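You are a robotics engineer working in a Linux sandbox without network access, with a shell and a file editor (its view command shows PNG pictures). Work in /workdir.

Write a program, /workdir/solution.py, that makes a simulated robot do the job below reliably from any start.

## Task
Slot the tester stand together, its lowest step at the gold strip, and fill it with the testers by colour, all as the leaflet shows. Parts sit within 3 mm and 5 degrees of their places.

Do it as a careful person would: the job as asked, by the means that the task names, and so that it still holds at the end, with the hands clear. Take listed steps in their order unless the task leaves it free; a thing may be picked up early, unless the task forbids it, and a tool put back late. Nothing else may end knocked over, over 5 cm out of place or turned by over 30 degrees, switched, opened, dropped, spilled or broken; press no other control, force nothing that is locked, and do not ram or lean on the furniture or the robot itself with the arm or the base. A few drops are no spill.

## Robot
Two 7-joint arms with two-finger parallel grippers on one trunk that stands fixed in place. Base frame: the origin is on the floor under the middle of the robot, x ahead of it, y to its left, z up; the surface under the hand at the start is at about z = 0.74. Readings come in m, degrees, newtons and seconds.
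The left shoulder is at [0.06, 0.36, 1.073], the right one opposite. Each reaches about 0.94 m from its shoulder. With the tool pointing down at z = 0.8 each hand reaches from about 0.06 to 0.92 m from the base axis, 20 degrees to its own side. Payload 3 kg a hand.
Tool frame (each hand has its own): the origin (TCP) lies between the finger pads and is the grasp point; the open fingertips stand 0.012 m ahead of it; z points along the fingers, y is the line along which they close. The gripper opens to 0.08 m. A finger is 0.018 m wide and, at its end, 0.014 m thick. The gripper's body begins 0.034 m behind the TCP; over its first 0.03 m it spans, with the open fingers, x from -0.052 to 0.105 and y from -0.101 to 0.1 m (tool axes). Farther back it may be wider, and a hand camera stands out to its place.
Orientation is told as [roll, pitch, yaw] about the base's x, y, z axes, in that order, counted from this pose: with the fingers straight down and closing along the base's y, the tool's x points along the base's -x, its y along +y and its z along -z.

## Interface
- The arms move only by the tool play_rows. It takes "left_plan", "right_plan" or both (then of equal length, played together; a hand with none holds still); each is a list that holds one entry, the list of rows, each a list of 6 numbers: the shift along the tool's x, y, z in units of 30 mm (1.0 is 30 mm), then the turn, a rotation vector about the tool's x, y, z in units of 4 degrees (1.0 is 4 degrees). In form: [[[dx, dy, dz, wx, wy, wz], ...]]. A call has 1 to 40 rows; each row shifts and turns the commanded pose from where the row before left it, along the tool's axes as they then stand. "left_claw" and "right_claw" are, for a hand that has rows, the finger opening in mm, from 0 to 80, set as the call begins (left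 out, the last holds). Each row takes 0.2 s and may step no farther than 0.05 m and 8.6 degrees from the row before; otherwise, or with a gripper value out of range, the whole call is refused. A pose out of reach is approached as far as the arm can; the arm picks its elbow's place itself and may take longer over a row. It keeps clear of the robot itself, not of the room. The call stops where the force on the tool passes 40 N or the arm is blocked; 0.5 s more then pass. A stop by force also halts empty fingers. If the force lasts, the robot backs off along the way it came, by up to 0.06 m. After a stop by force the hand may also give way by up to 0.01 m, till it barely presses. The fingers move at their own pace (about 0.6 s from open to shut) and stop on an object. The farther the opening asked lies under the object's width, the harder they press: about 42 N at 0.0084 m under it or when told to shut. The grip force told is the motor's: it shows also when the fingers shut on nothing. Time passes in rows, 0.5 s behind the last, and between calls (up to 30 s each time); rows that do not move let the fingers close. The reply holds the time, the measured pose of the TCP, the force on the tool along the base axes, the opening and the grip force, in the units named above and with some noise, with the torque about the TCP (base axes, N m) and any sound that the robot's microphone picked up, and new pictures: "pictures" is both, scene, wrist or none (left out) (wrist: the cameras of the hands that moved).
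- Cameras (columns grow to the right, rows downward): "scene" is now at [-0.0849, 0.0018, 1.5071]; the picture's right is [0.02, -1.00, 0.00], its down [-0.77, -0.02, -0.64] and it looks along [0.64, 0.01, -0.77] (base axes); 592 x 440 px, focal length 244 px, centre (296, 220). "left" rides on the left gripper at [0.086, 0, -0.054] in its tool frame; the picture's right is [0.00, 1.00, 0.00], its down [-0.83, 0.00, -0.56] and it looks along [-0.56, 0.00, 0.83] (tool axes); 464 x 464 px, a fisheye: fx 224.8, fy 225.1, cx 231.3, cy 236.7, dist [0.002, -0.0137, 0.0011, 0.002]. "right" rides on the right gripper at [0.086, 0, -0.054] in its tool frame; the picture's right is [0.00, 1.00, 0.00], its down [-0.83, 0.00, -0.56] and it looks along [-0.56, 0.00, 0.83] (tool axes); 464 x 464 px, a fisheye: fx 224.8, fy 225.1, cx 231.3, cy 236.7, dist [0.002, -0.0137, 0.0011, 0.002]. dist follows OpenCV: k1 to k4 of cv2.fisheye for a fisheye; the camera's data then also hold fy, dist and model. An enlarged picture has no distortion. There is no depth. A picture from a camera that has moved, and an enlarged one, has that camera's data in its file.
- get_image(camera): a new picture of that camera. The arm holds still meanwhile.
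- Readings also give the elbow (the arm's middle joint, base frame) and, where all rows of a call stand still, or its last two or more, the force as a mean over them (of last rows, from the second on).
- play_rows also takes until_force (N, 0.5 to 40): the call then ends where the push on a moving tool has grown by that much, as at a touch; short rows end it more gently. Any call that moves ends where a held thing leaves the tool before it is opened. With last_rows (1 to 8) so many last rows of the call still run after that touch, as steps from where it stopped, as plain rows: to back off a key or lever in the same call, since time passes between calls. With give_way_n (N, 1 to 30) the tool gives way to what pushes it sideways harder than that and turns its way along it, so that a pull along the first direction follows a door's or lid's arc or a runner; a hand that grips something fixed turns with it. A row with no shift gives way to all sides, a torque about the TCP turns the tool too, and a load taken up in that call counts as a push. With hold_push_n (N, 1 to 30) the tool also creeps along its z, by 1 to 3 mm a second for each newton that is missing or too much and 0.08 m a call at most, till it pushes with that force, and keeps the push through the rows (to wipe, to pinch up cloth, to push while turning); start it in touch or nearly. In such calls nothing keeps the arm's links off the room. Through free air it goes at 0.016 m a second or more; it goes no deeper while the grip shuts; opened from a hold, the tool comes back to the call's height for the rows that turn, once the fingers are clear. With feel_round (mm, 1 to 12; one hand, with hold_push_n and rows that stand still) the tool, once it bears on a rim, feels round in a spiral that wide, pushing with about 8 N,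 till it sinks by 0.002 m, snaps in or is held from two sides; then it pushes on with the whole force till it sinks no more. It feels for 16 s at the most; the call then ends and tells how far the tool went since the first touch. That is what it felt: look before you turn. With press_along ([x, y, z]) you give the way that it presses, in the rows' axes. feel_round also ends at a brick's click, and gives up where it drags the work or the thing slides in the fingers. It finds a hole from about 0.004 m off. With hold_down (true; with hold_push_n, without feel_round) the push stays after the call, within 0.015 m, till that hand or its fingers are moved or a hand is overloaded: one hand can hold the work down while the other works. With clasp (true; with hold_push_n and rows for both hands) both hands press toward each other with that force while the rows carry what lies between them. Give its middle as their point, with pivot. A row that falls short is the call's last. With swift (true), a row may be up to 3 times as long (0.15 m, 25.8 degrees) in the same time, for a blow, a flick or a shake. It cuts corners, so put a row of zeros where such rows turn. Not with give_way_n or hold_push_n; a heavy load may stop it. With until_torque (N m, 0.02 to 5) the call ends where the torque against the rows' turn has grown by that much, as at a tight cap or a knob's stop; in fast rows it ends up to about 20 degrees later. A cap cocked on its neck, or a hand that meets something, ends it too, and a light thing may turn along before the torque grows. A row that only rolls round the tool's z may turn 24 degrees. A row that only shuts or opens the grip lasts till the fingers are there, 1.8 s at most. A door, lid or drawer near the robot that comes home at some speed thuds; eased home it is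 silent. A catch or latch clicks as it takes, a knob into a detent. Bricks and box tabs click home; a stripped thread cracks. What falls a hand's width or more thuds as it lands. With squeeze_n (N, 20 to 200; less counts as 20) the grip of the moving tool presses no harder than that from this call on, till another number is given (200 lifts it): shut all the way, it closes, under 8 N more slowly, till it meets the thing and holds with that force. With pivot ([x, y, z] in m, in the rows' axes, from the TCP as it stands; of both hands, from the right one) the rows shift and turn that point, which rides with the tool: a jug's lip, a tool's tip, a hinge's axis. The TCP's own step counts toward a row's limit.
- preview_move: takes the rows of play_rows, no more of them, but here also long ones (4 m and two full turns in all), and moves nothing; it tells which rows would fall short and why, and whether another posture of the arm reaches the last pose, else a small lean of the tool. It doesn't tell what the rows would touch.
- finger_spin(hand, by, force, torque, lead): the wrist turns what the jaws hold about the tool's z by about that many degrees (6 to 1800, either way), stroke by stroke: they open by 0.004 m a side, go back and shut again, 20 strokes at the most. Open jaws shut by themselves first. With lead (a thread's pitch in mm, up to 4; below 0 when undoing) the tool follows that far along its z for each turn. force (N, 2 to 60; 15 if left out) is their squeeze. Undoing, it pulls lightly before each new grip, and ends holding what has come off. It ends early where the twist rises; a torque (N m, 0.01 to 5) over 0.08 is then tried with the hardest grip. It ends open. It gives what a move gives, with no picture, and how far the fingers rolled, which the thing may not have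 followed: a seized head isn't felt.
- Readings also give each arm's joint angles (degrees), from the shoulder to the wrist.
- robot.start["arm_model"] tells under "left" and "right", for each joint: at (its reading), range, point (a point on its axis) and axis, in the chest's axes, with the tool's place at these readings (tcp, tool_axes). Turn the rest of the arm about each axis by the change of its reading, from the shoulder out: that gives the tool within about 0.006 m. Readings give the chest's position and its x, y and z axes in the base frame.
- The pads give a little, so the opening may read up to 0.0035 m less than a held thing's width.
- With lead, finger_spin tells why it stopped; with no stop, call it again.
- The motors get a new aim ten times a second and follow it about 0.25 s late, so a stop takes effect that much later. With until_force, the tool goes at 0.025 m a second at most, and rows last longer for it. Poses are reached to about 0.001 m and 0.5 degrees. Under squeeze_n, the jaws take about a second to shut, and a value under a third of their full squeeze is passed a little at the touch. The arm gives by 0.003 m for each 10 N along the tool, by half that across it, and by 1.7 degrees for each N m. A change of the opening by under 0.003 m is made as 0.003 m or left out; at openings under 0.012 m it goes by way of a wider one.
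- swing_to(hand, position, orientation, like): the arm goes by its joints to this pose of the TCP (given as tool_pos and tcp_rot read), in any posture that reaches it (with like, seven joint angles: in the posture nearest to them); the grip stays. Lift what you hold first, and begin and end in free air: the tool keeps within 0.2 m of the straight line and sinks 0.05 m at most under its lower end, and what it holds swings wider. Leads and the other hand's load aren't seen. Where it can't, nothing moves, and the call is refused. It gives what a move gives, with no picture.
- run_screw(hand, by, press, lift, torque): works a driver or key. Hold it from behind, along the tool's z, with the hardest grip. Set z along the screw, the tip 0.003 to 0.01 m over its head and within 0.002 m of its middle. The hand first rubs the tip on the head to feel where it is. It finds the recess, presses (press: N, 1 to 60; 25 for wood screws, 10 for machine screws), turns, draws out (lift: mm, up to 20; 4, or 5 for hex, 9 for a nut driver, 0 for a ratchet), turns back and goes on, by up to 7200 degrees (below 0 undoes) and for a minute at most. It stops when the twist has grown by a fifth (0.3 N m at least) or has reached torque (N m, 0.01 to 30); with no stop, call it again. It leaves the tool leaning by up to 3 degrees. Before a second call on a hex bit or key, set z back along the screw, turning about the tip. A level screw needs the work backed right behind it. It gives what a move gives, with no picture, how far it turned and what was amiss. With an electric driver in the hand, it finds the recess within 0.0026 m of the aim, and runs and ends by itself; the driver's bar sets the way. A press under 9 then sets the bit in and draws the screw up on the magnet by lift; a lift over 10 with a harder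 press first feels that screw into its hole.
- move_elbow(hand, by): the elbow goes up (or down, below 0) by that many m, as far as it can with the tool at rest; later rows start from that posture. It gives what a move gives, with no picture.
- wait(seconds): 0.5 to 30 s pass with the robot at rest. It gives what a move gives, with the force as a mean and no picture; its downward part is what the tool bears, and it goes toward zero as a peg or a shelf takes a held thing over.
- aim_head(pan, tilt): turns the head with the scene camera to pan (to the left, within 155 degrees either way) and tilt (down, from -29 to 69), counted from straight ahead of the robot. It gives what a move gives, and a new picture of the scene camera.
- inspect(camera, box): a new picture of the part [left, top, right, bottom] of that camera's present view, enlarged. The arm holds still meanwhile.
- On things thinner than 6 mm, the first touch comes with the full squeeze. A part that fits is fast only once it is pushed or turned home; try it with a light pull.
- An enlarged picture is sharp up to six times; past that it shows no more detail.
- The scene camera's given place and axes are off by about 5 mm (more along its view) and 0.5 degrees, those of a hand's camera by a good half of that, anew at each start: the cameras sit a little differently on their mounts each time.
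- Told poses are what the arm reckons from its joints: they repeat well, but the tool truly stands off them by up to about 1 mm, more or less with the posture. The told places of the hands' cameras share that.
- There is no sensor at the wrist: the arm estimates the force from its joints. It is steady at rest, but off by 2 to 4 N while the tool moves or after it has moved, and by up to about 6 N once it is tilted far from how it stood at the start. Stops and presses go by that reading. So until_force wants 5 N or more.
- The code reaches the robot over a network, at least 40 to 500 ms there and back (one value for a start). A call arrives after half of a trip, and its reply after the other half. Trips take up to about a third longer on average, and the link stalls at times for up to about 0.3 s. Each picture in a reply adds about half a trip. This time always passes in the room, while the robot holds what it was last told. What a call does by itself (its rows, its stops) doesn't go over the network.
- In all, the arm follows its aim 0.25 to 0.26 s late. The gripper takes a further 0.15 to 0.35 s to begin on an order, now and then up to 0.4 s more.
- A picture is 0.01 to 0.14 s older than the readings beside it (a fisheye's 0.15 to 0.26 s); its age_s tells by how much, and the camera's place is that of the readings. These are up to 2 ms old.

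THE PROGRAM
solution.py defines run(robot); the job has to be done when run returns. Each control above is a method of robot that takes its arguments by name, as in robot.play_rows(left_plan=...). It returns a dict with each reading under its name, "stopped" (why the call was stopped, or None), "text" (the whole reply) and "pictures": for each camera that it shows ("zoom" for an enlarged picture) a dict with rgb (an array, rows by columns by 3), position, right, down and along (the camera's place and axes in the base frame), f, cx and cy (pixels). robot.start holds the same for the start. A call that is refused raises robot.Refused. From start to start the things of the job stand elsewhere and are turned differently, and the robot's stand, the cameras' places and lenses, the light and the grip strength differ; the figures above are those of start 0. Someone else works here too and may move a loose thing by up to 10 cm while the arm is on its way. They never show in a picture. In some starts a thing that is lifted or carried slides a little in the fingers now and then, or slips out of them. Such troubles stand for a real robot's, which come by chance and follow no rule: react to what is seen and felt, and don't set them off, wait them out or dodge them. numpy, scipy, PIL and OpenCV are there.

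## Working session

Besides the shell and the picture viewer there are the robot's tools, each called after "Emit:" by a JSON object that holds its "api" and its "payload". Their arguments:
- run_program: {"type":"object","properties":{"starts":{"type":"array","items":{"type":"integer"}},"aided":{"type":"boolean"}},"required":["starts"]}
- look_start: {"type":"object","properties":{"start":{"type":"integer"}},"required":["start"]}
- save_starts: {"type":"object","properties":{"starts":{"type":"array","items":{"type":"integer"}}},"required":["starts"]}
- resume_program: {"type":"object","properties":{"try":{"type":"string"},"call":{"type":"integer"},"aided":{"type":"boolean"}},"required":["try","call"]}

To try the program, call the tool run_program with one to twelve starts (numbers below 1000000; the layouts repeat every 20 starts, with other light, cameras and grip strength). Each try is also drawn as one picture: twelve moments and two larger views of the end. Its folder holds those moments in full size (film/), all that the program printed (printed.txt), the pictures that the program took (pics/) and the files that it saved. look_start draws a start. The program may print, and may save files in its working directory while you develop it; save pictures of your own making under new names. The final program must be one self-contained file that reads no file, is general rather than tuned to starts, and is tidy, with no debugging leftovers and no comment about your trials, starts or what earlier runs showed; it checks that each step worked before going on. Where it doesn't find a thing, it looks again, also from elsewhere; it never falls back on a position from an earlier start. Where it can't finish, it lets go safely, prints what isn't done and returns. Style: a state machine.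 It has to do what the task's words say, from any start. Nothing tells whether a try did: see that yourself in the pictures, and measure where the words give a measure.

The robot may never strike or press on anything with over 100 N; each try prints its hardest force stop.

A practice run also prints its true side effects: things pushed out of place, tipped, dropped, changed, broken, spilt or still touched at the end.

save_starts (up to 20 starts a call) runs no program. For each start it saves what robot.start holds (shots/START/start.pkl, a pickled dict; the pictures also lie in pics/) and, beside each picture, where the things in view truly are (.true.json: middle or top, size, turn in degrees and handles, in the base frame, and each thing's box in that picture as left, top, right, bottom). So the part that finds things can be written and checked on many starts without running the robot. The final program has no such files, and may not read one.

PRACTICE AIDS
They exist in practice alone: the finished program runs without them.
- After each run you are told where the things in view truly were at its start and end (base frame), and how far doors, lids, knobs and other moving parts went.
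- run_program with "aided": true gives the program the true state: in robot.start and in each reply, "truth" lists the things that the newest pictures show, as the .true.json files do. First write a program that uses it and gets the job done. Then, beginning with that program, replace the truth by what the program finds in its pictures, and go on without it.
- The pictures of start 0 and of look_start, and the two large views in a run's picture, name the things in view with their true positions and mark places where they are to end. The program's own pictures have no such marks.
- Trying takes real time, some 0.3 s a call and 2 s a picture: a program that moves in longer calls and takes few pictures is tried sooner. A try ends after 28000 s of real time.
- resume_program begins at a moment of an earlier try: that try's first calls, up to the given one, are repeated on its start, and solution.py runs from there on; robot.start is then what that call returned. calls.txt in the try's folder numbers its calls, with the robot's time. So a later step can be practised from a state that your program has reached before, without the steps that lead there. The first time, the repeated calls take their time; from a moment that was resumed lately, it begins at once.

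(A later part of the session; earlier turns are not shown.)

Emit:
{"api": "run_program", "payload": {"starts": [320,322,323,324,325,326,327,328,329,330,335,336], "aided": true}}

```text
start 320: the program ran to its end; ended at 602 s after 220 calls; force stops 0; side effects: none; picture: runs/047_start320/film.png
truly, at the start (base frame, m): stand plinth middle [0.588, -0.025, 0.753], turned -7.0 degrees; stepped cheek middle [0.635, -0.192, 0.82], turned 0.0 degrees; stepped cheek middle [0.634, -0.242, 0.82], turned 0.0 degrees; cross brace middle [0.634, -0.292, 0.766], turned 0.0 degrees; header sign middle [0.634, -0.342, 0.801], turned 0.0 degrees; tester pot middle [0.379, -0.223, 0.76], turned 20.0 degrees; tester pot middle [0.343, 0.102, 0.76], turned 78.0 degrees; tester pot middle [0.343, -0.374, 0.76], turned -153.0 degrees; pot shelf middle [0.561, 0.3, 0.746], turned 3.0 degrees; tester dropper middle [0.482, 0.5, 0.784], turned 134.0 degrees; tester dropper middle [0.405, -0.32, 0.784], turned -160.0 degrees; tester dropper middle [0.408, 0.093, 0.784], turned 99.0 degrees; tester dropper middle [0.409, -0.04, 0.784], turned -175.0 degrees; bottle shelf middle [0.566, 0.216, 0.746], turned 0.0 degrees; tester spray middle [0.394, 0.018, 0.784], turned -60.0 degrees; tester spray middle [0.588, -0.447, 0.784], turned 37.0 degrees
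truly, at the end (base frame, m): stand plinth middle [0.588, -0.025, 0.753], turned -7.0 degrees; stepped cheek middle [0.482, -0.006, 0.826], turned 83.0 degrees; stepped cheek middle [0.627, -0.125, 0.77], turned 20.0 degrees; cross brace middle [0.634, -0.292, 0.766], turned 0.0 degrees; header sign middle [0.634, -0.342, 0.801], turned 0.0 degrees; tester pot middle [0.379, -0.223, 0.76], turned 20.0 degrees; tester pot middle [0.343, 0.102, 0.76], turned 78.0 degrees; tester pot middle [0.343, -0.374, 0.76], turned -153.0 degrees; pot shelf middle [0.561, 0.3, 0.746], turned 3.0 degrees; tester dropper middle [0.482, 0.5, 0.784], turned 134.0 degrees; tester dropper middle [0.405, -0.32, 0.784], turned -160.0 degrees; tester dropper middle [0.408, 0.093, 0.784], turned 99.0 degrees; tester dropper middle [0.409, -0.04, 0.784], turned -175.0 degrees; bottle shelf middle [0.566, 0.216, 0.746], turned 0.0 degrees; tester spray middle [0.394, 0.018, 0.784], turned -60.0 degrees; tester spray middle [0.588, -0.447, 0.784], turned 37.0 degrees
Not done: right cheek, cross brace, pot shelf, middle shelf, top shelf, header sign, pink spray, purple spray, teal spray, black spray, brown dropper, red dropper, orange dropper, blue dropper, white pot, yellow pot, green pot

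start 322: the program ran to its end; ended at 687 s after 387 calls; force stops 0; side effects: none; picture: runs/047_start322/film.png
truly, at the start (base frame, m): stand plinth middle [0.591, 0.016, 0.753], turned -101.0 degrees; stepped cheek middle [0.59, -0.181, 0.82], turned 2.0 degrees; stepped cheek middle [0.592, -0.231, 0.82], turned 2.0 degrees; cross brace middle [0.594, -0.281, 0.766], turned 2.0 degrees; header sign middle [0.596, -0.331, 0.801], turned 2.0 degrees; tester pot middle [0.433, -0.407, 0.76], turned -12.0 degrees; tester pot middle [0.34, 0.242, 0.76], turned -74.0 degrees; tester pot middle [0.373, -0.21, 0.76], turned 105.0 degrees; pot shelf middle [0.589, 0.322, 0.746], turned -1.0 degrees; tester dropper middle [0.413, 0.209, 0.784], turned -92.0 degrees; tester dropper middle [0.642, -0.395, 0.784], turned -61.0 degrees; tester dropper middle [0.346, -0.117, 0.784], turned 28.0 degrees; tester dropper middle [0.413, -0.121, 0.784], turned 5.0 degrees; bottle shelf middle [0.589, 0.222, 0.746], turned 2.0 degrees; tester spray middle [0.41, -0.046, 0.784], turned -177.0 degrees; tester spray middle [0.513, -0.436, 0.784], turned -116.0 degrees
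truly, at the end (base frame, m): stand plinth middle [0.591, 0.016, 0.753], turned -101.0 degrees; stepped cheek middle [0.618, 0.12, 0.826], turned -11.0 degrees; stepped cheek middle [0.575, -0.091, 0.826], turned -11.0 degrees; cross brace middle [0.601, 0.014, 0.797], turned -101.0 degrees; header sign middle [0.682, -0.003, 0.92], turned 79.0 degrees; tester pot middle [0.537, 0.091, 0.81], turned -173.0 degrees; tester pot middle [0.526, 0.028, 0.81], turned -88.0 degrees; tester pot middle [0.513, -0.035, 0.81], turned -103.0 degrees; pot shelf middle [0.525, 0.028, 0.792], turned 79.0 degrees; tester dropper middle [0.596, 0.09, 0.866], turned 91.0 degrees; tester dropper middle [0.586, 0.041, 0.866], turned -135.0 degrees; tester dropper middle [0.577, -0.008, 0.866], turned 104.0 degrees; tester dropper middle [0.567, -0.057, 0.866], turned 11.0 degrees; bottle shelf middle [0.638, 0.006, 0.856], turned 78.0 degrees; tester spray middle [0.654, 0.079, 0.898], turned -113.0 degrees; tester spray middle [0.643, 0.03, 0.898], turned 158.0 degrees
The stand is built and filled.

start 323: the program ran to its end; ended at 799 s after 388 calls; force stops 0; side effects: none; picture: runs/047_start323/film.png
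truly, at the start (base frame, m): stand plinth middle [0.606, 0.054, 0.753], turned 82.0 degrees; stepped cheek middle [0.585, -0.135, 0.82], turned 0.0 degrees; stepped cheek middle [0.585, -0.185, 0.82], turned 0.0 degrees; cross brace middle [0.585, -0.235, 0.766], turned 0.0 degrees; header sign middle [0.585, -0.285, 0.801], turned 0.0 degrees; tester pot middle [0.366, -0.243, 0.76], turned 164.0 degrees; tester pot middle [0.414, 0.079, 0.76], turned 178.0 degrees; tester pot middle [0.397, -0.157, 0.76], turned -120.0 degrees; pot shelf middle [0.578, 0.356, 0.746], turned -2.0 degrees; tester dropper middle [0.402, 0.309, 0.784], turned -134.0 degrees; tester dropper middle [0.412, -0.337, 0.784], turned -33.0 degrees; tester dropper middle [0.361, -0.091, 0.784], turned -93.0 degrees; tester dropper middle [0.431, -0.042, 0.784], turned 69.0 degrees; bottle shelf middle [0.566, 0.257, 0.746], turned -4.0 degrees; tester spray middle [0.409, 0.016, 0.784], turned 133.0 degrees; tester spray middle [0.624, -0.36, 0.784], turned -44.0 degrees
truly, at the end (base frame, m): stand plinth middle [0.607, 0.054, 0.753], turned 83.0 degrees; stepped cheek middle [0.588, -0.053, 0.826], turned 173.0 degrees; stepped cheek middle [0.616, 0.162, 0.826], turned 173.0 degrees; cross brace middle [0.597, 0.055, 0.797], turned -97.0 degrees; header sign middle [0.516, 0.066, 0.92], turned -98.0 degrees; tester pot middle [0.667, -0.018, 0.81], turned 157.0 degrees; tester pot middle [0.675, 0.045, 0.81], turned -12.0 degrees; tester pot middle [0.682, 0.109, 0.81], turned -115.0 degrees; pot shelf middle [0.675, 0.045, 0.792], turned -97.0 degrees; tester dropper middle [0.608, -0.022, 0.866], turned -126.0 degrees; tester dropper middle [0.614, 0.027, 0.866], turned -23.0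 degrees; tester dropper middle [0.62, 0.078, 0.866], turned -179.0 degrees; tester dropper middle [0.627, 0.127, 0.866], turned -77.0 degrees; bottle shelf middle [0.617, 0.052, 0.824], turned -98.0 degrees; tester spray middle [0.55, -0.014, 0.898], turned -70.0 degrees; tester spray middle [0.558, 0.035, 0.898], turned -36.0 degrees
The stand is built and filled.

start 324: the program ran to its end; ended at 765 s after 407 calls; force stops 0; side effects: none; picture: runs/047_start324/film.png
truly, at the start (base frame, m): stand plinth middle [0.592, -0.071, 0.753], turned -86.0 degrees; stepped cheek middle [0.632, -0.265, 0.82], turned -1.0 degrees; stepped cheek middle [0.631, -0.315, 0.82], turned -1.0 degrees; cross brace middle [0.63, -0.365, 0.766], turned -1.0 degrees; header sign middle [0.628, -0.415, 0.801], turned -1.0 degrees; tester pot middle [0.422, -0.031, 0.76], turned 132.0 degrees; tester pot middle [0.355, 0.161, 0.76], turned -76.0 degrees; tester pot middle [0.347, -0.376, 0.76], turned 179.0 degrees; pot shelf middle [0.604, 0.214, 0.746], turned 0.0 degrees; tester dropper middle [0.401, 0.284, 0.784], turned -179.0 degrees; tester dropper middle [0.407, -0.422, 0.784], turned -167.0 degrees; tester dropper middle [0.33, -0.268, 0.784], turned 80.0 degrees; tester dropper middle [0.373, 0.098, 0.784], turned -157.0 degrees; bottle shelf middle [0.567, 0.128, 0.746], turned -2.0 degrees; tester spray middle [0.424, -0.296, 0.784], turned 43.0 degrees; tester spray middle [0.353, -0.158, 0.784], turned 22.0 degrees
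truly, at the end (base frame, m): stand plinth middle [0.592, -0.071, 0.753], turned -86.0 degrees; stepped cheek middle [0.59, 0.037, 0.826], turned 4.0 degrees; stepped cheek middle [0.605, -0.179, 0.826], turned 4.0 degrees; cross brace middle [0.603, -0.071, 0.797], turned 94.0 degrees; header sign middle [0.685, -0.065, 0.92], turned 94.0 degrees; tester pot middle [0.521, -0.013, 0.81], turned 137.0 degrees; tester pot middle [0.526, -0.077, 0.81], turned -75.0 degrees; tester pot middle [0.53, -0.14, 0.81], turned 44.0 degrees; pot shelf middle [0.525, -0.076, 0.792], turned -86.0 degrees; tester dropper middle [0.576, 0.002, 0.866], turned -7.0 degrees; tester dropper middle [0.58, -0.048, 0.866], turned 49.0 degrees; tester dropper middle [0.584, -0.098, 0.866], turned -140.0 degrees; tester dropper middle [0.588, -0.148, 0.866], turned -156.0 degrees; bottle shelf middle [0.582, -0.072, 0.824], turned -86.0 degrees; tester spray middle [0.636, 0.006, 0.898], turned -116.0 degrees; tester spray middle [0.639, -0.044, 0.898], turned 101.0 degrees
The stand is built and filled.

start 325: the program ran to its end; ended at 737 s after 414 calls; force stops 0; side effects: none; picture: runs/047_start325/film.png
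truly, at the start (base frame, m): stand plinth middle [0.597, 0.009, 0.753], turned -97.0 degrees; stepped cheek middle [0.617, -0.207, 0.82], turned 3.0 degrees; stepped cheek middle [0.619, -0.257, 0.82], turned 3.0 degrees; cross brace middle [0.621, -0.307, 0.766], turned 3.0 degrees; header sign middle [0.624, -0.357, 0.801], turned 3.0 degrees; tester pot middle [0.418, -0.169, 0.76], turned 30.0 degrees; tester pot middle [0.471, 0.387, 0.76], turned -69.0 degrees; tester pot middle [0.43, -0.333, 0.76], turned 40.0 degrees; pot shelf middle [0.58, 0.306, 0.746], turned -1.0 degrees; tester dropper middle [0.375, 0.309, 0.784], turned 77.0 degrees; tester dropper middle [0.374, -0.233, 0.784], turned 12.0 degrees; tester dropper middle [0.379, 0.141, 0.784], turned 161.0 degrees; tester dropper middle [0.405, -0.053, 0.784], turned -148.0 degrees; bottle shelf middle [0.586, 0.216, 0.746], turned -6.0 degrees; tester spray middle [0.329, 0.001, 0.784], turned -26.0 degrees; tester spray middle [0.328, -0.108, 0.784], turned 114.0 degrees
truly, at the end (base frame, m): stand plinth middle [0.597, 0.009, 0.753], turned -97.0 degrees; stepped cheek middle [0.615, 0.116, 0.826], turned -7.0 degrees; stepped cheek middle [0.59, -0.099, 0.826], turned -6.0 degrees; cross brace middle [0.607, 0.008, 0.797], turned 84.0 degrees; header sign middle [0.689, -0.001, 0.92], turned 83.0 degrees; tester pot middle [0.538, 0.08, 0.81], turned -141.0 degrees; tester pot middle [0.53, 0.016, 0.81], turned 56.0 degrees; tester pot middle [0.523, -0.046, 0.81], turned -119.0 degrees; pot shelf middle [0.53, 0.017, 0.792], turned 83.0 degrees; tester dropper middle [0.595, 0.085, 0.866], turned -80.0 degrees; tester dropper middle [0.589, 0.035, 0.866], turned -174.0 degrees;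 tester dropper middle [0.584, -0.015, 0.866], turned 152.0 degrees; tester dropper middle [0.578, -0.065, 0.866], turned -68.0 degrees; bottle shelf middle [0.646, 0.003, 0.856], turned 83.0 degrees; tester spray middle [0.654, 0.077, 0.898], turned 147.0 degrees; tester spray middle [0.649, 0.028, 0.898], turned -163.0 degrees
The stand is built and filled.

start 326: the program ran to its end; ended at 714 s after 419 calls; force stops 0; side effects: none; picture: runs/047_start326/film.png
truly, at the start (base frame, m): stand plinth middle [0.676, -0.07, 0.753], turned -176.0 degrees; stepped cheek middle [0.596, -0.249, 0.82], turned 5.0 degrees; stepped cheek middle [0.601, -0.299, 0.82], turned 5.0 degrees; cross brace middle [0.605, -0.349, 0.766], turned 5.0 degrees; header sign middle [0.609, -0.399, 0.801], turned 5.0 degrees; tester pot middle [0.314, -0.109, 0.76], turned -36.0 degrees; tester pot middle [0.423, 0.025, 0.76], turned -53.0 degrees; tester pot middle [0.343, -0.305, 0.76], turned 130.0 degrees; pot shelf middle [0.504, 0.468, 0.746], turned 178.0 degrees; tester dropper middle [0.353, 0.165, 0.784], turned 56.0 degrees; tester dropper middle [0.549, -0.478, 0.784], turned -56.0 degrees; tester dropper middle [0.367, 0.335, 0.784], turned 57.0 degrees; tester dropper middle [0.385, -0.162, 0.784], turned 161.0 degrees; bottle shelf middle [0.532, 0.187, 0.746], turned 13.0 degrees; tester spray middle [0.566, 0.097, 0.784], turned 72.0 degrees; tester spray middle [0.391, -0.048, 0.784], turned -102.0 degrees
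truly, at the end (base frame, m): stand plinth middle [0.658, -0.054, 0.753], turned -176.0 degrees; stepped cheek middle [0.766, -0.052, 0.826], turned -86.0 degrees; stepped cheek middle [0.551, -0.067, 0.826], turned -86.0 degrees; cross brace middle [0.659, -0.065, 0.797], turned -176.0 degrees; header sign middle [0.665, -0.146, 0.92], turned 4.0 degrees; tester pot middle [0.717, 0.017, 0.81], turned -18.0 degrees; tester pot middle [0.654, 0.013, 0.81], turned -53.0 degrees; tester pot middle [0.59, 0.009, 0.81], turned 131.0 degrees; pot shelf middle [0.653, 0.013, 0.792], turned -176.0 degrees; tester dropper middle [0.731, -0.039, 0.866], turned 165.0 degrees; tester dropper middle [0.682, -0.042, 0.866], turned 155.0 degrees; tester dropper middle [0.633, -0.046, 0.866], turned 136.0 degrees; tester dropper middle [0.582, -0.049, 0.866], turned 176.0 degrees; bottle shelf middle [0.657, -0.044, 0.824], turned 4.0 degrees; tester spray middle [0.736, -0.098, 0.898], turned 61.0 degrees; tester spray middle [0.687, -0.101, 0.898], turned -98.0 degrees
The stand is built and filled.

start 327: the program ran to its end; ended at 933 s after 449 calls; force stops 0; side effects: none; picture: runs/047_start327/film.png
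truly, at the start (base frame, m): stand plinth middle [0.738, 0.064, 0.753], turned -105.0 degrees; stepped cheek middle [0.807, -0.163, 0.82], turned -4.0 degrees; stepped cheek middle [0.803, -0.213, 0.82], turned -4.0 degrees; cross brace middle [0.8, -0.262, 0.766], turned -4.0 degrees; header sign middle [0.796, -0.312, 0.801], turned -4.0 degrees; tester pot middle [0.512, -0.166, 0.76], turned -174.0 degrees; tester pot middle [0.62, 0.466, 0.76], turned 97.0 degrees; tester pot middle [0.597, -0.199, 0.76], turned 18.0 degrees; pot shelf middle [0.695, 0.359, 0.746], turned 3.0 degrees; tester dropper middle [0.515, 0.023, 0.784], turned 33.0 degrees; tester dropper middle [0.479, -0.316, 0.784], turned -100.0 degrees; tester dropper middle [0.5, 0.399, 0.784], turned -58.0 degrees; tester dropper middle [0.499, -0.058, 0.784], turned 74.0 degrees; bottle shelf middle [0.719, 0.279, 0.746], turned -2.0 degrees; tester spray middle [0.481, 0.275, 0.784], turned 23.0 degrees; tester spray middle [0.496, 0.189, 0.784], turned 140.0 degrees
truly, at the end (base frame, m): stand plinth middle [0.681, 0.044, 0.753], turned -104.0 degrees; stepped cheek middle [0.712, 0.147, 0.826], turned -14.0 degrees; stepped cheek middle [0.661, -0.062, 0.826], turned -14.0 degrees; cross brace middle [0.691, 0.042, 0.797], turned 76.0 degrees; header sign middle [0.771, 0.022, 0.92], turned 76.0 degrees; tester pot middle [0.631, 0.121, 0.81], turned 97.0 degrees; tester pot middle [0.616, 0.059, 0.81], turned 171.0 degrees; tester pot middle [0.601, -0.003, 0.81], turned -58.0 degrees; pot shelf middle [0.616, 0.059, 0.792], turned 76.0 degrees; tester dropper middle [0.689, 0.118, 0.866], turned 94.0 degrees; tester dropper middle [0.677, 0.07, 0.866], turned 139.0 degrees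; tester dropper middle [0.665, 0.021, 0.866], turned 31.0 degrees; tester dropper middle [0.653, -0.028, 0.866], turned 73.0 degrees; bottle shelf middle [0.671, 0.046, 0.824], turned 76.0 degrees; tester spray middle [0.746, 0.104, 0.898], turned 129.0 degrees; tester spray middle [0.734, 0.056, 0.898], turned -129.0 degrees
The stand is built and filled.

start 328: the program ran to its end; ended at 855 s after 410 calls; force stops 0; side effects: none; picture: runs/047_start328/film.png
truly, at the start (base frame, m): stand plinth middle [0.613, -0.032, 0.753], turned -84.0 degrees; stepped cheek middle [0.596, -0.229, 0.82], turned -1.0 degrees; stepped cheek middle [0.595, -0.279, 0.82], turned -1.0 degrees; cross brace middle [0.594, -0.329, 0.766], turned -1.0 degrees; header sign middle [0.593, -0.379, 0.801], turned -1.0 degrees; tester pot middle [0.419, -0.149, 0.76], turned 37.0 degrees; tester pot middle [0.405, 0.095, 0.76], turned -83.0 degrees; tester pot middle [0.348, -0.245, 0.76], turned 59.0 degrees; pot shelf middle [0.551, 0.276, 0.746], turned 0.0 degrees; tester dropper middle [0.401, 0.212, 0.784], turned 150.0 degrees; tester dropper middle [0.765, -0.443, 0.784], turned 167.0 degrees; tester dropper middle [0.367, 0.348, 0.784], turned 18.0 degrees; tester dropper middle [0.36, -0.02, 0.784], turned 141.0 degrees; bottle shelf middle [0.586, 0.175, 0.746], turned -3.0 degrees; tester spray middle [0.333, 0.112, 0.784], turned -16.0 degrees; tester spray middle [0.464, -0.501, 0.784], turned -48.0 degrees
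truly, at the end (base frame, m): stand plinth middle [0.613, -0.032, 0.753], turned -84.0 degrees; stepped cheek middle [0.608, 0.076, 0.826], turned 6.0 degrees; stepped cheek middle [0.629, -0.139, 0.826], turned 6.0 degrees; cross brace middle [0.624, -0.031, 0.797], turned 96.0 degrees; header sign middle [0.705, -0.023, 0.92], turned 96.0 degrees; tester pot middle [0.541, 0.025, 0.81], turned -107.0 degrees; tester pot middle [0.547, -0.038, 0.81], turned -81.0 degrees; tester pot middle [0.553, -0.102, 0.81], turned -149.0 degrees; pot shelf middle [0.546, -0.038, 0.792], turned -84.0 degrees; tester dropper middle [0.596, 0.043, 0.866], turned -24.0 degrees; tester dropper middle [0.601, -0.008, 0.866], turned 109.0 degrees; tester dropper middle [0.605, -0.057, 0.866], turned -171.0 degrees; tester dropper middle [0.612, -0.107, 0.866], turned 24.0 degrees; bottle shelf middle [0.661, -0.027, 0.856], turned 95.0 degrees; tester spray middle [0.655, 0.048, 0.898], turned -86.0 degrees; tester spray middle [0.659, -0.002, 0.898], turned -133.0 degrees
The stand is built and filled.

start 329: the program ran to its end; ended at 861 s after 506 calls; force stops 0; side effects: none; picture: runs/047_start329/film.png
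truly, at the start (base frame, m): stand plinth middle [0.808, 0.091, 0.753], turned -180.0 degrees; stepped cheek middle [0.716, -0.075, 0.82], turned 4.0 degrees; stepped cheek middle [0.72, -0.125, 0.82], turned 4.0 degrees; cross brace middle [0.724, -0.175, 0.766], turned 4.0 degrees; header sign middle [0.727, -0.225, 0.801], turned 4.0 degrees; tester pot middle [0.516, 0.09, 0.76], turned -132.0 degrees; tester pot middle [0.487, 0.006, 0.76], turned 178.0 degrees; tester pot middle [0.443, -0.285, 0.76], turned -24.0 degrees; pot shelf middle [0.695, 0.413, 0.746], turned -179.0 degrees; tester dropper middle [0.483, 0.214, 0.784], turned -97.0 degrees; tester dropper middle [0.499, -0.166, 0.784], turned -85.0 degrees; tester dropper middle [0.603, 0.026, 0.784], turned 42.0 degrees; tester dropper middle [0.429, -0.185, 0.784], turned -3.0 degrees; bottle shelf middle [0.697, 0.323, 0.746], turned 2.0 degrees; tester spray middle [0.425, 0.384, 0.784], turned -59.0 degrees; tester spray middle [0.438, -0.101, 0.784], turned 62.0 degrees
truly, at the end (base frame, m): stand plinth middle [0.727, 0.127, 0.753], turned 179.0 degrees; stepped cheek middle [0.835, 0.12, 0.826], turned -91.0 degrees; stepped cheek middle [0.619, 0.124, 0.826], turned -91.0 degrees; cross brace middle [0.727, 0.117, 0.797], turned -1.0 degrees; header sign middle [0.725, 0.035, 0.92], turned -1.0 degrees; tester pot middle [0.792, 0.193, 0.81], turned 137.0 degrees; tester pot middle [0.728, 0.194, 0.81], turned 174.0 degrees; tester pot middle [0.665, 0.196, 0.81], turned -28.0 degrees; pot shelf middle [0.728, 0.194, 0.792], turned 179.0 degrees; tester dropper middle [0.801, 0.135, 0.866], turned 7.0 degrees; tester dropper middle [0.752, 0.137, 0.866], turned -74.0 degrees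; tester dropper middle [0.702, 0.137, 0.866], turned -37.0 degrees; tester dropper middle [0.652, 0.139, 0.866], turned -7.0 degrees; bottle shelf middle [0.726, 0.079, 0.856], turned -1.0 degrees; tester spray middle [0.801, 0.077, 0.898], turned -30.0 degrees; tester spray middle [0.751, 0.079, 0.898], turned 61.0 degrees
The stand is built and filled.

start 330: the program ran to its end; ended at 824 s after 430 calls; force stops 0; side effects: none; picture: runs/047_start330/film.png
truly, at the start (base frame, m): stand plinth middle [0.689, -0.013, 0.753], turned 91.0 degrees; stepped cheek middle [0.58, -0.213, 0.82], turned 12.0 degrees; stepped cheek middle [0.59, -0.262, 0.82], turned 12.0 degrees; cross brace middle [0.6, -0.311, 0.766], turned 12.0 degrees; header sign middle [0.61, -0.36, 0.801], turned 12.0 degrees; tester pot middle [0.444, 0.029, 0.76], turned -44.0 degrees; tester pot middle [0.327, 0.27, 0.76], turned 157.0 degrees; tester pot middle [0.371, -0.28, 0.76], turned 45.0 degrees; pot shelf middle [0.574, 0.282, 0.746], turned -3.0 degrees; tester dropper middle [0.374, 0.118, 0.784], turned -102.0 degrees; tester dropper middle [0.401, -0.143, 0.784], turned -132.0 degrees; tester dropper middle [0.412, 0.317, 0.784], turned 114.0 degrees; tester dropper middle [0.375, 0.025, 0.784], turned -34.0 degrees; bottle shelf middle [0.568, 0.186, 0.746], turned -7.0 degrees; tester spray middle [0.419, 0.408, 0.784], turned -136.0 degrees; tester spray middle [0.329, -0.039, 0.784], turned -11.0 degrees
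truly, at the end (base frame, m): stand plinth middle [0.613, -0.012, 0.753], turned 93.0 degrees; stepped cheek middle [0.613, -0.12, 0.826], turned -177.0 degrees; stepped cheek middle [0.603, 0.096, 0.826], turned -177.0 degrees; cross brace middle [0.604, -0.012, 0.797], turned 93.0 degrees; header sign middle [0.521, -0.017, 0.92], turned -87.0 degrees; tester pot middle [0.684, -0.072, 0.81], turned 123.0 degrees; tester pot middle [0.68, -0.009, 0.81], turned 172.0 degrees; tester pot middle [0.677, 0.055, 0.81], turned 45.0 degrees; pot shelf middle [0.681, -0.009, 0.792], turned -87.0 degrees; tester dropper middle [0.628, -0.086, 0.866], turned 21.0 degrees; tester dropper middle [0.625, -0.037, 0.866], turned 123.0 degrees; tester dropper middle [0.623, 0.012, 0.866], turned 117.0 degrees; tester dropper middle [0.62, 0.063, 0.866], turned 26.0 degrees; bottle shelf middle [0.566, -0.015, 0.856], turned -87.0 degrees; tester spray middle [0.57, -0.089, 0.898], turned -163.0 degrees; tester spray middle [0.568, -0.04, 0.898], turned -23.0 degrees
The stand is built and filled.

start 335: the program ran to its end; ended at 702 s after 395 calls; force stops 0; side effects: none; picture: runs/047_start335/film.png
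truly, at the start (base frame, m): stand plinth middle [0.504, -0.08, 0.753], turned 2.0 degrees; stepped cheek middle [0.505, -0.282, 0.82], turned -17.0 degrees; stepped cheek middle [0.49, -0.329, 0.82], turned -17.0 degrees; cross brace middle [0.476, -0.377, 0.766], turned -17.0 degrees; header sign middle [0.461, -0.425, 0.801], turned -17.0 degrees; tester pot middle [0.253, -0.436, 0.76], turned -91.0 degrees; tester pot middle [0.346, 0.42, 0.76], turned -59.0 degrees; tester pot middle [0.309, -0.031, 0.76], turned -87.0 degrees; pot shelf middle [0.468, 0.262, 0.746], turned 0.0 degrees; tester dropper middle [0.242, 0.158, 0.784], turned -177.0 degrees; tester dropper middle [0.234, -0.135, 0.784], turned 7.0 degrees; tester dropper middle [0.315, 0.054, 0.784], turned 140.0 degrees; tester dropper middle [0.481, 0.084, 0.784], turned -7.0 degrees; bottle shelf middle [0.485, 0.17, 0.746], turned 0.0 degrees; tester spray middle [0.311, -0.147, 0.784], turned 138.0 degrees; tester spray middle [0.242, -0.274, 0.784], turned -106.0 degrees
truly, at the end (base frame, m): stand plinth middle [0.504, -0.08, 0.753], turned 2.0 degrees; stepped cheek middle [0.396, -0.079, 0.826], turned 92.0 degrees; stepped cheek middle [0.612, -0.072, 0.826], turned 92.0 degrees; cross brace middle [0.504, -0.071, 0.797], turned 2.0 degrees; header sign middle [0.501, 0.011, 0.92], turned -178.0 degrees; tester pot middle [0.443, -0.151, 0.81], turned -119.0 degrees; tester pot middle [0.507, -0.15, 0.81], turned -164.0 degrees; tester pot middle [0.571, -0.147, 0.81], turned -14.0 degrees; pot shelf middle [0.507, -0.149, 0.792], turned 2.0 degrees; tester dropper middle [0.43, -0.094, 0.866], turned -175.0 degrees; tester dropper middle [0.48, -0.092, 0.866], turned -110.0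 degrees; tester dropper middle [0.53, -0.091, 0.866], turned -131.0 degrees; tester dropper middle [0.58, -0.089, 0.866], turned -144.0 degrees; bottle shelf middle [0.503, -0.033, 0.856], turned 2.0 degrees; tester spray middle [0.428, -0.035, 0.898], turned 50.0 degrees; tester spray middle [0.478, -0.034, 0.898], turned 148.0 degrees
The stand is built and filled.

start 336: the program ran to its end; ended at 817 s after 453 calls; force stops 0; side effects: none; picture: runs/047_start336/film.png
truly, at the start (base frame, m): stand plinth middle [0.768, 0.037, 0.753], turned -180.0 degrees; stepped cheek middle [0.704, -0.121, 0.82], turned -2.0 degrees; stepped cheek middle [0.702, -0.171, 0.82], turned -2.0 degrees; cross brace middle [0.701, -0.22, 0.766], turned -2.0 degrees; header sign middle [0.699, -0.27, 0.801], turned -2.0 degrees; tester pot middle [0.556, -0.395, 0.76], turned 82.0 degrees; tester pot middle [0.468, 0.466, 0.76], turned 118.0 degrees; tester pot middle [0.484, -0.215, 0.76], turned -113.0 degrees; pot shelf middle [0.619, 0.316, 0.746], turned 4.0 degrees; tester dropper middle [0.459, 0.318, 0.784], turned 90.0 degrees; tester dropper middle [0.754, -0.406, 0.784], turned 74.0 degrees; tester dropper middle [0.524, -0.011, 0.784], turned -178.0 degrees; tester dropper middle [0.464, -0.329, 0.784], turned -68.0 degrees; bottle shelf middle [0.658, 0.207, 0.746], turned 6.0 degrees; tester spray middle [0.578, 0.064, 0.784], turned -34.0 degrees; tester spray middle [0.579, -0.045, 0.784], turned 157.0 degrees
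truly, at the end (base frame, m): stand plinth middle [0.692, 0.034, 0.753], turned -179.0 degrees; stepped cheek middle [0.8, 0.03, 0.826], turned -89.0 degrees; stepped cheek middle [0.584, 0.028, 0.826], turned -89.0 degrees; cross brace middle [0.692, 0.024, 0.797], turned 1.0 degrees; header sign middle [0.693, -0.058, 0.92], turned 1.0 degrees; tester pot middle [0.755, 0.102, 0.81], turned 84.0 degrees; tester pot middle [0.691, 0.101, 0.81], turned 146.0 degrees; tester pot middle [0.627, 0.1, 0.81], turned -115.0 degrees; pot shelf middle [0.691, 0.102, 0.792], turned 1.0 degrees; tester dropper middle [0.766, 0.046, 0.866], turned 151.0 degrees; tester dropper middle [0.716, 0.045, 0.866], turned -67.0 degrees; tester dropper middle [0.667, 0.044, 0.866], turned 135.0 degrees; tester dropper middle [0.617, 0.043, 0.866], turned -70.0 degrees; bottle shelf middle [0.693, -0.014, 0.856], turned 1.0 degrees; tester spray middle [0.768, -0.013, 0.898], turned 148.0 degrees; tester spray middle [0.718, -0.013, 0.898], turned -161.0 degrees
The stand is built and filled.
```

```bash
cd /workdir; grep -v "      fit" runs/047_start320/log.txt | cut -c1-190 | sed -n '45,175p'
```

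```text
 45.4 #20    find yellow pot True [342.1 104.  740.    0. ]  
 45.4 #20    find green pot True [ 340.2 -373.1  740.     0. ]  
 45.4 #20 STATE look_for 
 57.0 #21     swing r 0  [ 422.9 -488.2 1005.5] [  0.1   9.9 -19.3] F [ 1.2 -0.5 -0.6] gap 80.0  
 58.1 #22     play_ r 2  [ 423.3 -487.8 1005.4] [  0.1   9.9 -19.2] F [ 1.3  0.1 -0.6] gap 80.0  
 58.1 #22    LOOK right 22
 58.1 #22    find top shelf False   
 58.1 #22    find white pot True [ 378.3 -220.3  740.     0. ]  
 62.6 #23     swing r 0  [ 359.4 -600.  1130.4] [ -0.2 -27.9  72.1] F [0.  1.6 0.8] gap 80.0  
 67.3 #24     swing l 0  [ 423.2  487.7 1005.6] [-0.2 10.1 19.3] F [-0.6  0.6 -0.3] gap 80.0  
 68.3 #25     play_ l 2  [ 423.2  487.7 1005.6] [-0.2 10.1 19.3] F [-0.6  0.6 -0.2] gap 80.0  
 68.3 #25    LOOK left 25
 68.3 #25    find top shelf False   
 72.4 #26     swing l 0  [ 360.2  600.  1130. ] [  0.  -28.2 -72. ] F [0.7 0.3 1. ] gap 80.0  
 76.3 #27     swing r 0  [ 664.2 -526.4 1006. ] [ -0.2  10.  -15.3] F [-0.5 -0.3 -0.3] gap 80.0  
 77.4 #28     play_ r 2  [ 664.  -526.4 1006.1] [ -0.2  10.  -15.2] F [-0.3 -0.2 -0.4] gap 80.0  
 77.4 #28    LOOK right 28
 77.4 #28    find top shelf False   
 81.5 #29     swing r 0  [ 359.6 -600.  1130.5] [  0.  -27.9  71.9] F [-0.2  0.3  0.4] gap 80.0  
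 85.4 #30     swing l 0  [ 663.9  526.1 1006.3] [ 0.  10.1 15.3] F [-0.8  1.  -0.8] gap 80.0  
 86.5 #31     play_ l 2  [ 663.8  526.3 1006.1] [-0.1 10.  15.3] F [-0.8  1.2 -0.9] gap 80.0  
 86.5 #31    LOOK left 31
 86.5 #31    find top shelf True [584.8 402.8 740.   -1.6]  
 86.5 #31 workplace None
 86.5 #31 STATE choose
 86.5 #31 STATE take left cheek right turn 0 grip [0] seating True
 92.4 #32     swing l 0  [ 359.7  599.4 1130. ] [  0.2 -27.9 -72.2] F [ 1.5  1.8 -0.1] gap 80.0  
 97.0 #33     swing r 0  [ 665.1 -191.8  899.9] [  0.1 -20.   -0.7] F [-0.6 -1.2 -0.6] gap 80.0  
 98.3 #34     play_ r 3 {'right_claw': 26.0} [ 664.8 -192.3  884.8] [  0.1 -19.9  -0.7] F [ 1.  -0.6 -0.2] gap 25.8  
 98.3 #34    LOOK right 34
 99.7 #35     play_ r 2  [ 666.1 -192.   860.7] [  0.1 -19.9  -0.7] F [-0.5 -0.7 -1.1] gap 25.8  
101.8 #36     play_ r 1 {'until_force': 10} [ 665.1 -191.2  824. ] [  0.1 -19.9  -0.7] F [-0.3  0.3  0.3] gap 25.8  
103.2 #37     play_ r 1 {'right_claw': 0.0} [ 665.1 -191.3  824.1] [  0.  -19.9  -0.6] F [-0.3  0.   0.2] gap 8.9  
104.4 #38     play_ r 3  [ 665.8 -191.5  849.6] [  0.1 -19.9  -0.7] F [-1.  -0.7 -1.2] gap 8.9  
104.4 #38 STATE put left cheek right turn 0 grip [0] seating True
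105.7 #39     play_ r 2  [ 665.2 -191.6  899. ] [  0.  -19.8  -0.7] F [-1.3 -0.5 -2.3] gap 8.9  
109.0 #40     swing r 0  [484.2  26.4 883.8] [  0.1 -19.8  82.2] F [ 1.  -0.4 -0.1] gap 8.7  
110.1 #41     play_ r 2  [484.3  26.4 883.5] [  0.1 -19.9  82.7] F [ 0.8 -0.6 -0.2] gap 8.7  
110.1 #41    LOOK right 41
111.4 #43    SIDE scene 43 f 1700
113.4 #44     play_ r 2  [485.3  24.4 875.9] [  0.1 -19.9  82.7] F [-0.1  0.5  0.5] gap 8.7  
114.9 #45     play_ r 1 {'until_force': 9} [484.7  24.5 855.8] [  0.1 -19.9  82.7] F [-1.4  0.3 -0.1] gap 8.7  
115.9 #46     play_ r 2  [484.8  24.5 856.2] [  0.1 -19.9  82.7] F [-1.3  0.4 -0.1] gap 8.7  
115.9 #46    LOOK right 46
117.3 #48    SIDE scene 48 f 1700
119.2 #49     play_ r 2  [485.1  23.  855.8] [  0.1 -23.8  82.7] F [ 0.1 -0.5 -0.3] gap 8.7  
121.6 #50     play_ r 4 {'until_force': 9} [485.7  23.1 830.3] [  0.  -19.8  82.7] F [-1.6  0.2  0.4] gap 8.7 STOP the force on the tool changed by as much as was asked 
122.6 #51     play_ r 2  [485.7  23.1 830.3] [  0.  -19.9  82.7] F [-1.2 -1.  -0.8] gap 8.9  
122.6 #51    LOOK right 51
123.9 #53    SIDE scene 53 f 1700
123.9 #53    SLIDE left cheek r True end-home [ 0.4 -1.3  1.8] miss 1.6 fails 0
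126.0 #54     play_ r 1 {'right_claw': 17.0} [485.7  23.5 830.3] [  0.  -19.9  82.7] F [ 0.9  0.1 -0.3] gap 16.6  
126.0 #54 STATE check
127.6 #55     play_ r 5  [485.   24.  885.5] [  0.  -19.9  82.7] F [-0.1 -0.2  0.3] gap 16.6  
127.6 #55    LOOK right 55
129.0 #57    SIDE scene 57 f 1700
129.0 #57    SEATED left cheek q 0.80 h 0.9
129.0 #57 STATE choose
129.0 #57 STATE take right cheek right turn 0 grip [1] seating True
130.8 #58     play_ r 1  [485.1  23.6 898.7] [  0.  -19.8  82.7] F [-0.2  0.2 -1. ] gap 16.6  
133.8 #59     swing r 0  [ 658.2 -241.3  899.6] [ -0.1 -11.   -0.6] F [-0.3 -0.3 -0.2] gap 16.6  
135.0 #60     play_ r 3 {'right_claw': 26.0} [ 658.2 -241.2  885.2] [ -0.1 -11.   -0.6] F [ 0.2 -0.3 -0.1] gap 25.6  
135.0 #60    LOOK right 60
136.3 #61     play_ r 2  [ 658.4 -241.1  866.6] [ -0.1 -11.1  -0.6] F [-1.  -0.7 -0.6] gap 25.6  
138.4 #62     play_ r 1 {'until_force': 10} [ 658.  -241.1  830.2] [ -0.1 -11.   -0.6] F [-2.  -0.7 -1. ] gap 25.6  
139.8 #63     play_ r 1 {'right_claw': 0.0} [ 658.  -241.2  830.3] [ -0.1 -11.   -0.6] F [-2.  -0.5 -0.8] gap 8.9  
141.1 #64     play_ r 3  [ 657.9 -241.4  855.1] [ -0.1 -11.   -0.6] F [-0.9 -0.2 -1.9] gap 8.9  
141.1 #64 STATE put right cheek right turn 0 grip [1] seating True
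142.0 #65     play_ r 1  [ 658.1 -240.8  900.1] [ -0.1 -10.9  -0.6] F [ 0.7 -0.4 -1.7] gap 8.9  
143.8 #66     swing r 0  [ 683.4 -175.5  897.9] [ -0.2 -10.8  24.5] F [ 0.3  1.4 -0.8] gap 0.0 STOP the held thing left the tool stopped (right hand): the held thing left the tool; the comma
143.8 #66 STATE recover
145.4 #67 STATE failed right cheek
145.4 #67 STATE choose
145.4 #67 STATE search
146.3 #68     play_ l 1  [ 360.4  599.2 1129.7] [  0.1 -27.9 -72.1] F [1.1 1.2 2. ] gap 80.0  
147.6 #69     play_ r 3  [ 683.6 -178.9 1010.4] [ -0.2 -10.9  24. ] F [ 0.2 -1.  -1. ] gap 0.0  
150.0 #70     swing r 0  [ 681.4  -93.2 1005.9] [ -0.2  10.  -35.1] F [ 0.1 -0.2 -0.9] gap 0.0  
151.0 #71     play_ r 2  [ 681.4  -93.3 1006. ] [ -0.1  10.  -34.9] F [ 0.  -0.5 -0.7] gap 0.0  
151.0 #71    LOOK right 71
154.5 #72     swing r 0  [ 671.7 -276.4 1006. ] [-0.1  9.8 65.9] F [-0.1  0.  -0.9] gap 0.0  
155.5 #73     play_ r 2  [ 671.6 -276.2 1005.8] [-0.1  9.8 65.8] F [ 0.   0.3 -1.3] gap 0.0  
155.5 #73    LOOK right 73
158.3 #74     swing r 0  [ 359.5 -600.1 1130. ] [ -0.2 -28.2  72. ] F [0.5 0.4 0. ] gap 0.0  
159.4 #76    SIDE scene 76 f 1152
159.4 #76    SEATED right cheek q 0.06 h 0.3
159.4 #76    DROPPED right cheek False 
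174.2 #77     swing r 0  [ 652.3 -171.7 1006.2] [  0.   10.1 -40.5] F [ 0.6 -0.4 -0.4] gap 0.0  
175.2 #78     play_ r 2  [ 652.3 -171.9 1006. ] [  0.   10.1 -40.4] F [ 0.2 -0.7 -0.7] gap 0.0  
175.2 #78    LOOK right 78
178.6 #79     swing r 0  [ 646.8 -355.2 1005.7] [-0.1  9.8 58.3] F [-1.4 -0.7  0.5] gap 0.0  
179.7 #80     play_ r 2  [ 646.8 -355.1 1005.6] [-0.1  9.8 58.2] F [-1.4 -0.7  0.2] gap 0.0  
179.7 #80    LOOK right 80
182.5 #81     swing r 0  [ 359.7 -600.3 1130.3] [ -0.2 -27.9  72.1] F [-0.5  0.8  0.3] gap 0.0  
183.7 #83    SIDE scene 83 f 1152
183.7 #83    SEATED right cheek q 0.07 h -2.9
183.7 #83    DROPPED right cheek False 
195.7 #84     swing r 0  [ 615.2 -376.7 1102.2] [18.9  0.3 25.9] F [-0.1  0.2  0.9] gap 0.0  
198.7 #85     swing r 0  [ 610.6   77.1 1005.5] [ -0.2  10.  -19.9] F [-0.9 -1.3 -0.3] gap 0.0  
199.8 #86     play_ r 2  [ 610.7   76.8 1005.7] [ -0.1  10.1 -19.8] F [-0.6 -1.5 -0.8] gap 0.0  
199.8 #86    LOOK right 86
203.2 #87     swing r 0  [ 590.4 -110.7 1006.4] [-0.1  9.9 83.4] F [-0.1  1.  -0.3] gap 0.0  
204.3 #88     play_ r 2  [ 590.6 -110.5 1006.2] [-0.1  9.9 83.3] F [-0.2  0.7 -0.5] gap 0.0  
204.3 #88    LOOK right 88
207.5 #89     swing r 0  [ 359.4 -600.5 1129.7] [ -0.2 -28.   72. ] F [-1.2  1.   0.1] gap 0.0  
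208.7 #91    SIDE scene 91 f 1152
208.7 #91    SEATED right cheek q 0.10 h -3.2
208.7 #91    DROPPED right cheek False 
208.7 #91 STATE look_for 
224.0 #95     swing r 0  [ 423.6 -488.2 1005.5] [ -0.3  10.  -19.4] F [ 1.2 -1.4  0.4] gap 0.0  
225.1 #96     play_ r 2  [ 423.5 -488.3 1005.4] [ -0.2  10.  -19.4] F [ 1.2 -1.4  0.4] gap 0.0  
225.1 #96    LOOK right 96
229.1 #97     swing r 0  [ 359.7 -600.4 1130. ] [  0.2 -28.1  71.7] F [ 0.7  1.2 -0.2] gap 0.0  
232.9 #98     swing l 0  [ 423.4  487.5 1005.8] [-0.1 10.  19.4] F [-0.8 -0.3 -0.7] gap 80.0  
234.0 #99     play_ l 2  [ 423.3  487.7 1005.8] [-0.2 10.  19.4] F [-0.9 -0.2 -0.8] gap 80.0  
234.0 #99    LOOK left 99
238.0 #100     swing l 0  [ 359.5  599.8 1129.6] [  0.  -27.9 -71.9] F [1.5 0.4 2.7] gap 80.0  
241.9 #101     swing r 0  [ 664.3 -526.6 1005.4] [ -0.1  10.1 -15.6] F [-1.  -1.   0.5] gap 0.0  
242.9 #102     play_ r 2  [ 664.  -526.5 1005.5] [ -0.1  10.1 -15.6] F [-1.4 -0.4  1.2] gap 0.0  
242.9 #102    LOOK right 102
246.9 #103     swing r 0  [ 359.4 -599.6 1130.4] [ -0.2 -27.9  72.1] F [0.2 0.  0.7] gap 0.0  
250.8 #104     swing l 0  [ 664.1  526.1 1006. ] [ 0.2 10.  15.7] F [ 0.4 -1.1  0.3] gap 80.0  
251.9 #105     play_ l 2  [ 664.   526.3 1006. ] [ 0.1 10.  15.6] F [ 0.5 -0.9  0.2] gap 80.0  
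251.9 #105    LOOK left 105
255.8 #106     swing l 0  [ 360.3  600.1 1129.9] [  0.1 -27.8 -71.9] F [ 0.4  0.5 -0.7] gap 80.0  
259.8 #107     swing r 0  [ 421.1 -157.8 1005. ] [ 0.  10.  29.3] F [ 0.5 -0.9  0.4] gap 0.0  
260.8 #108     play_ r 2  [ 421.3 -158.1 1005.2] [ 0.1 10.  29.3] F [ 0.4 -1.   0.3] gap 0.0  
260.8 #108    LOOK right 108
264.8 #109     swing r 0  [ 359.8 -599.6 1130.3] [  0.1 -28.   71.7] F [1.3 1.5 0.8] gap 0.0  
268.6 #110     swing l 0  [ 421.2  157.2 1005.4] [  0.1  10.  -29.3] F [-0.8 -1.4 -0.3] gap 80.0  
269.7 #111     play_ l 2  [ 421.4  157.7 1005.3] [  0.   10.  -29.3] F [-0.9 -1.1 -0.1] gap 80.0  
269.7 #111    LOOK left 111
```

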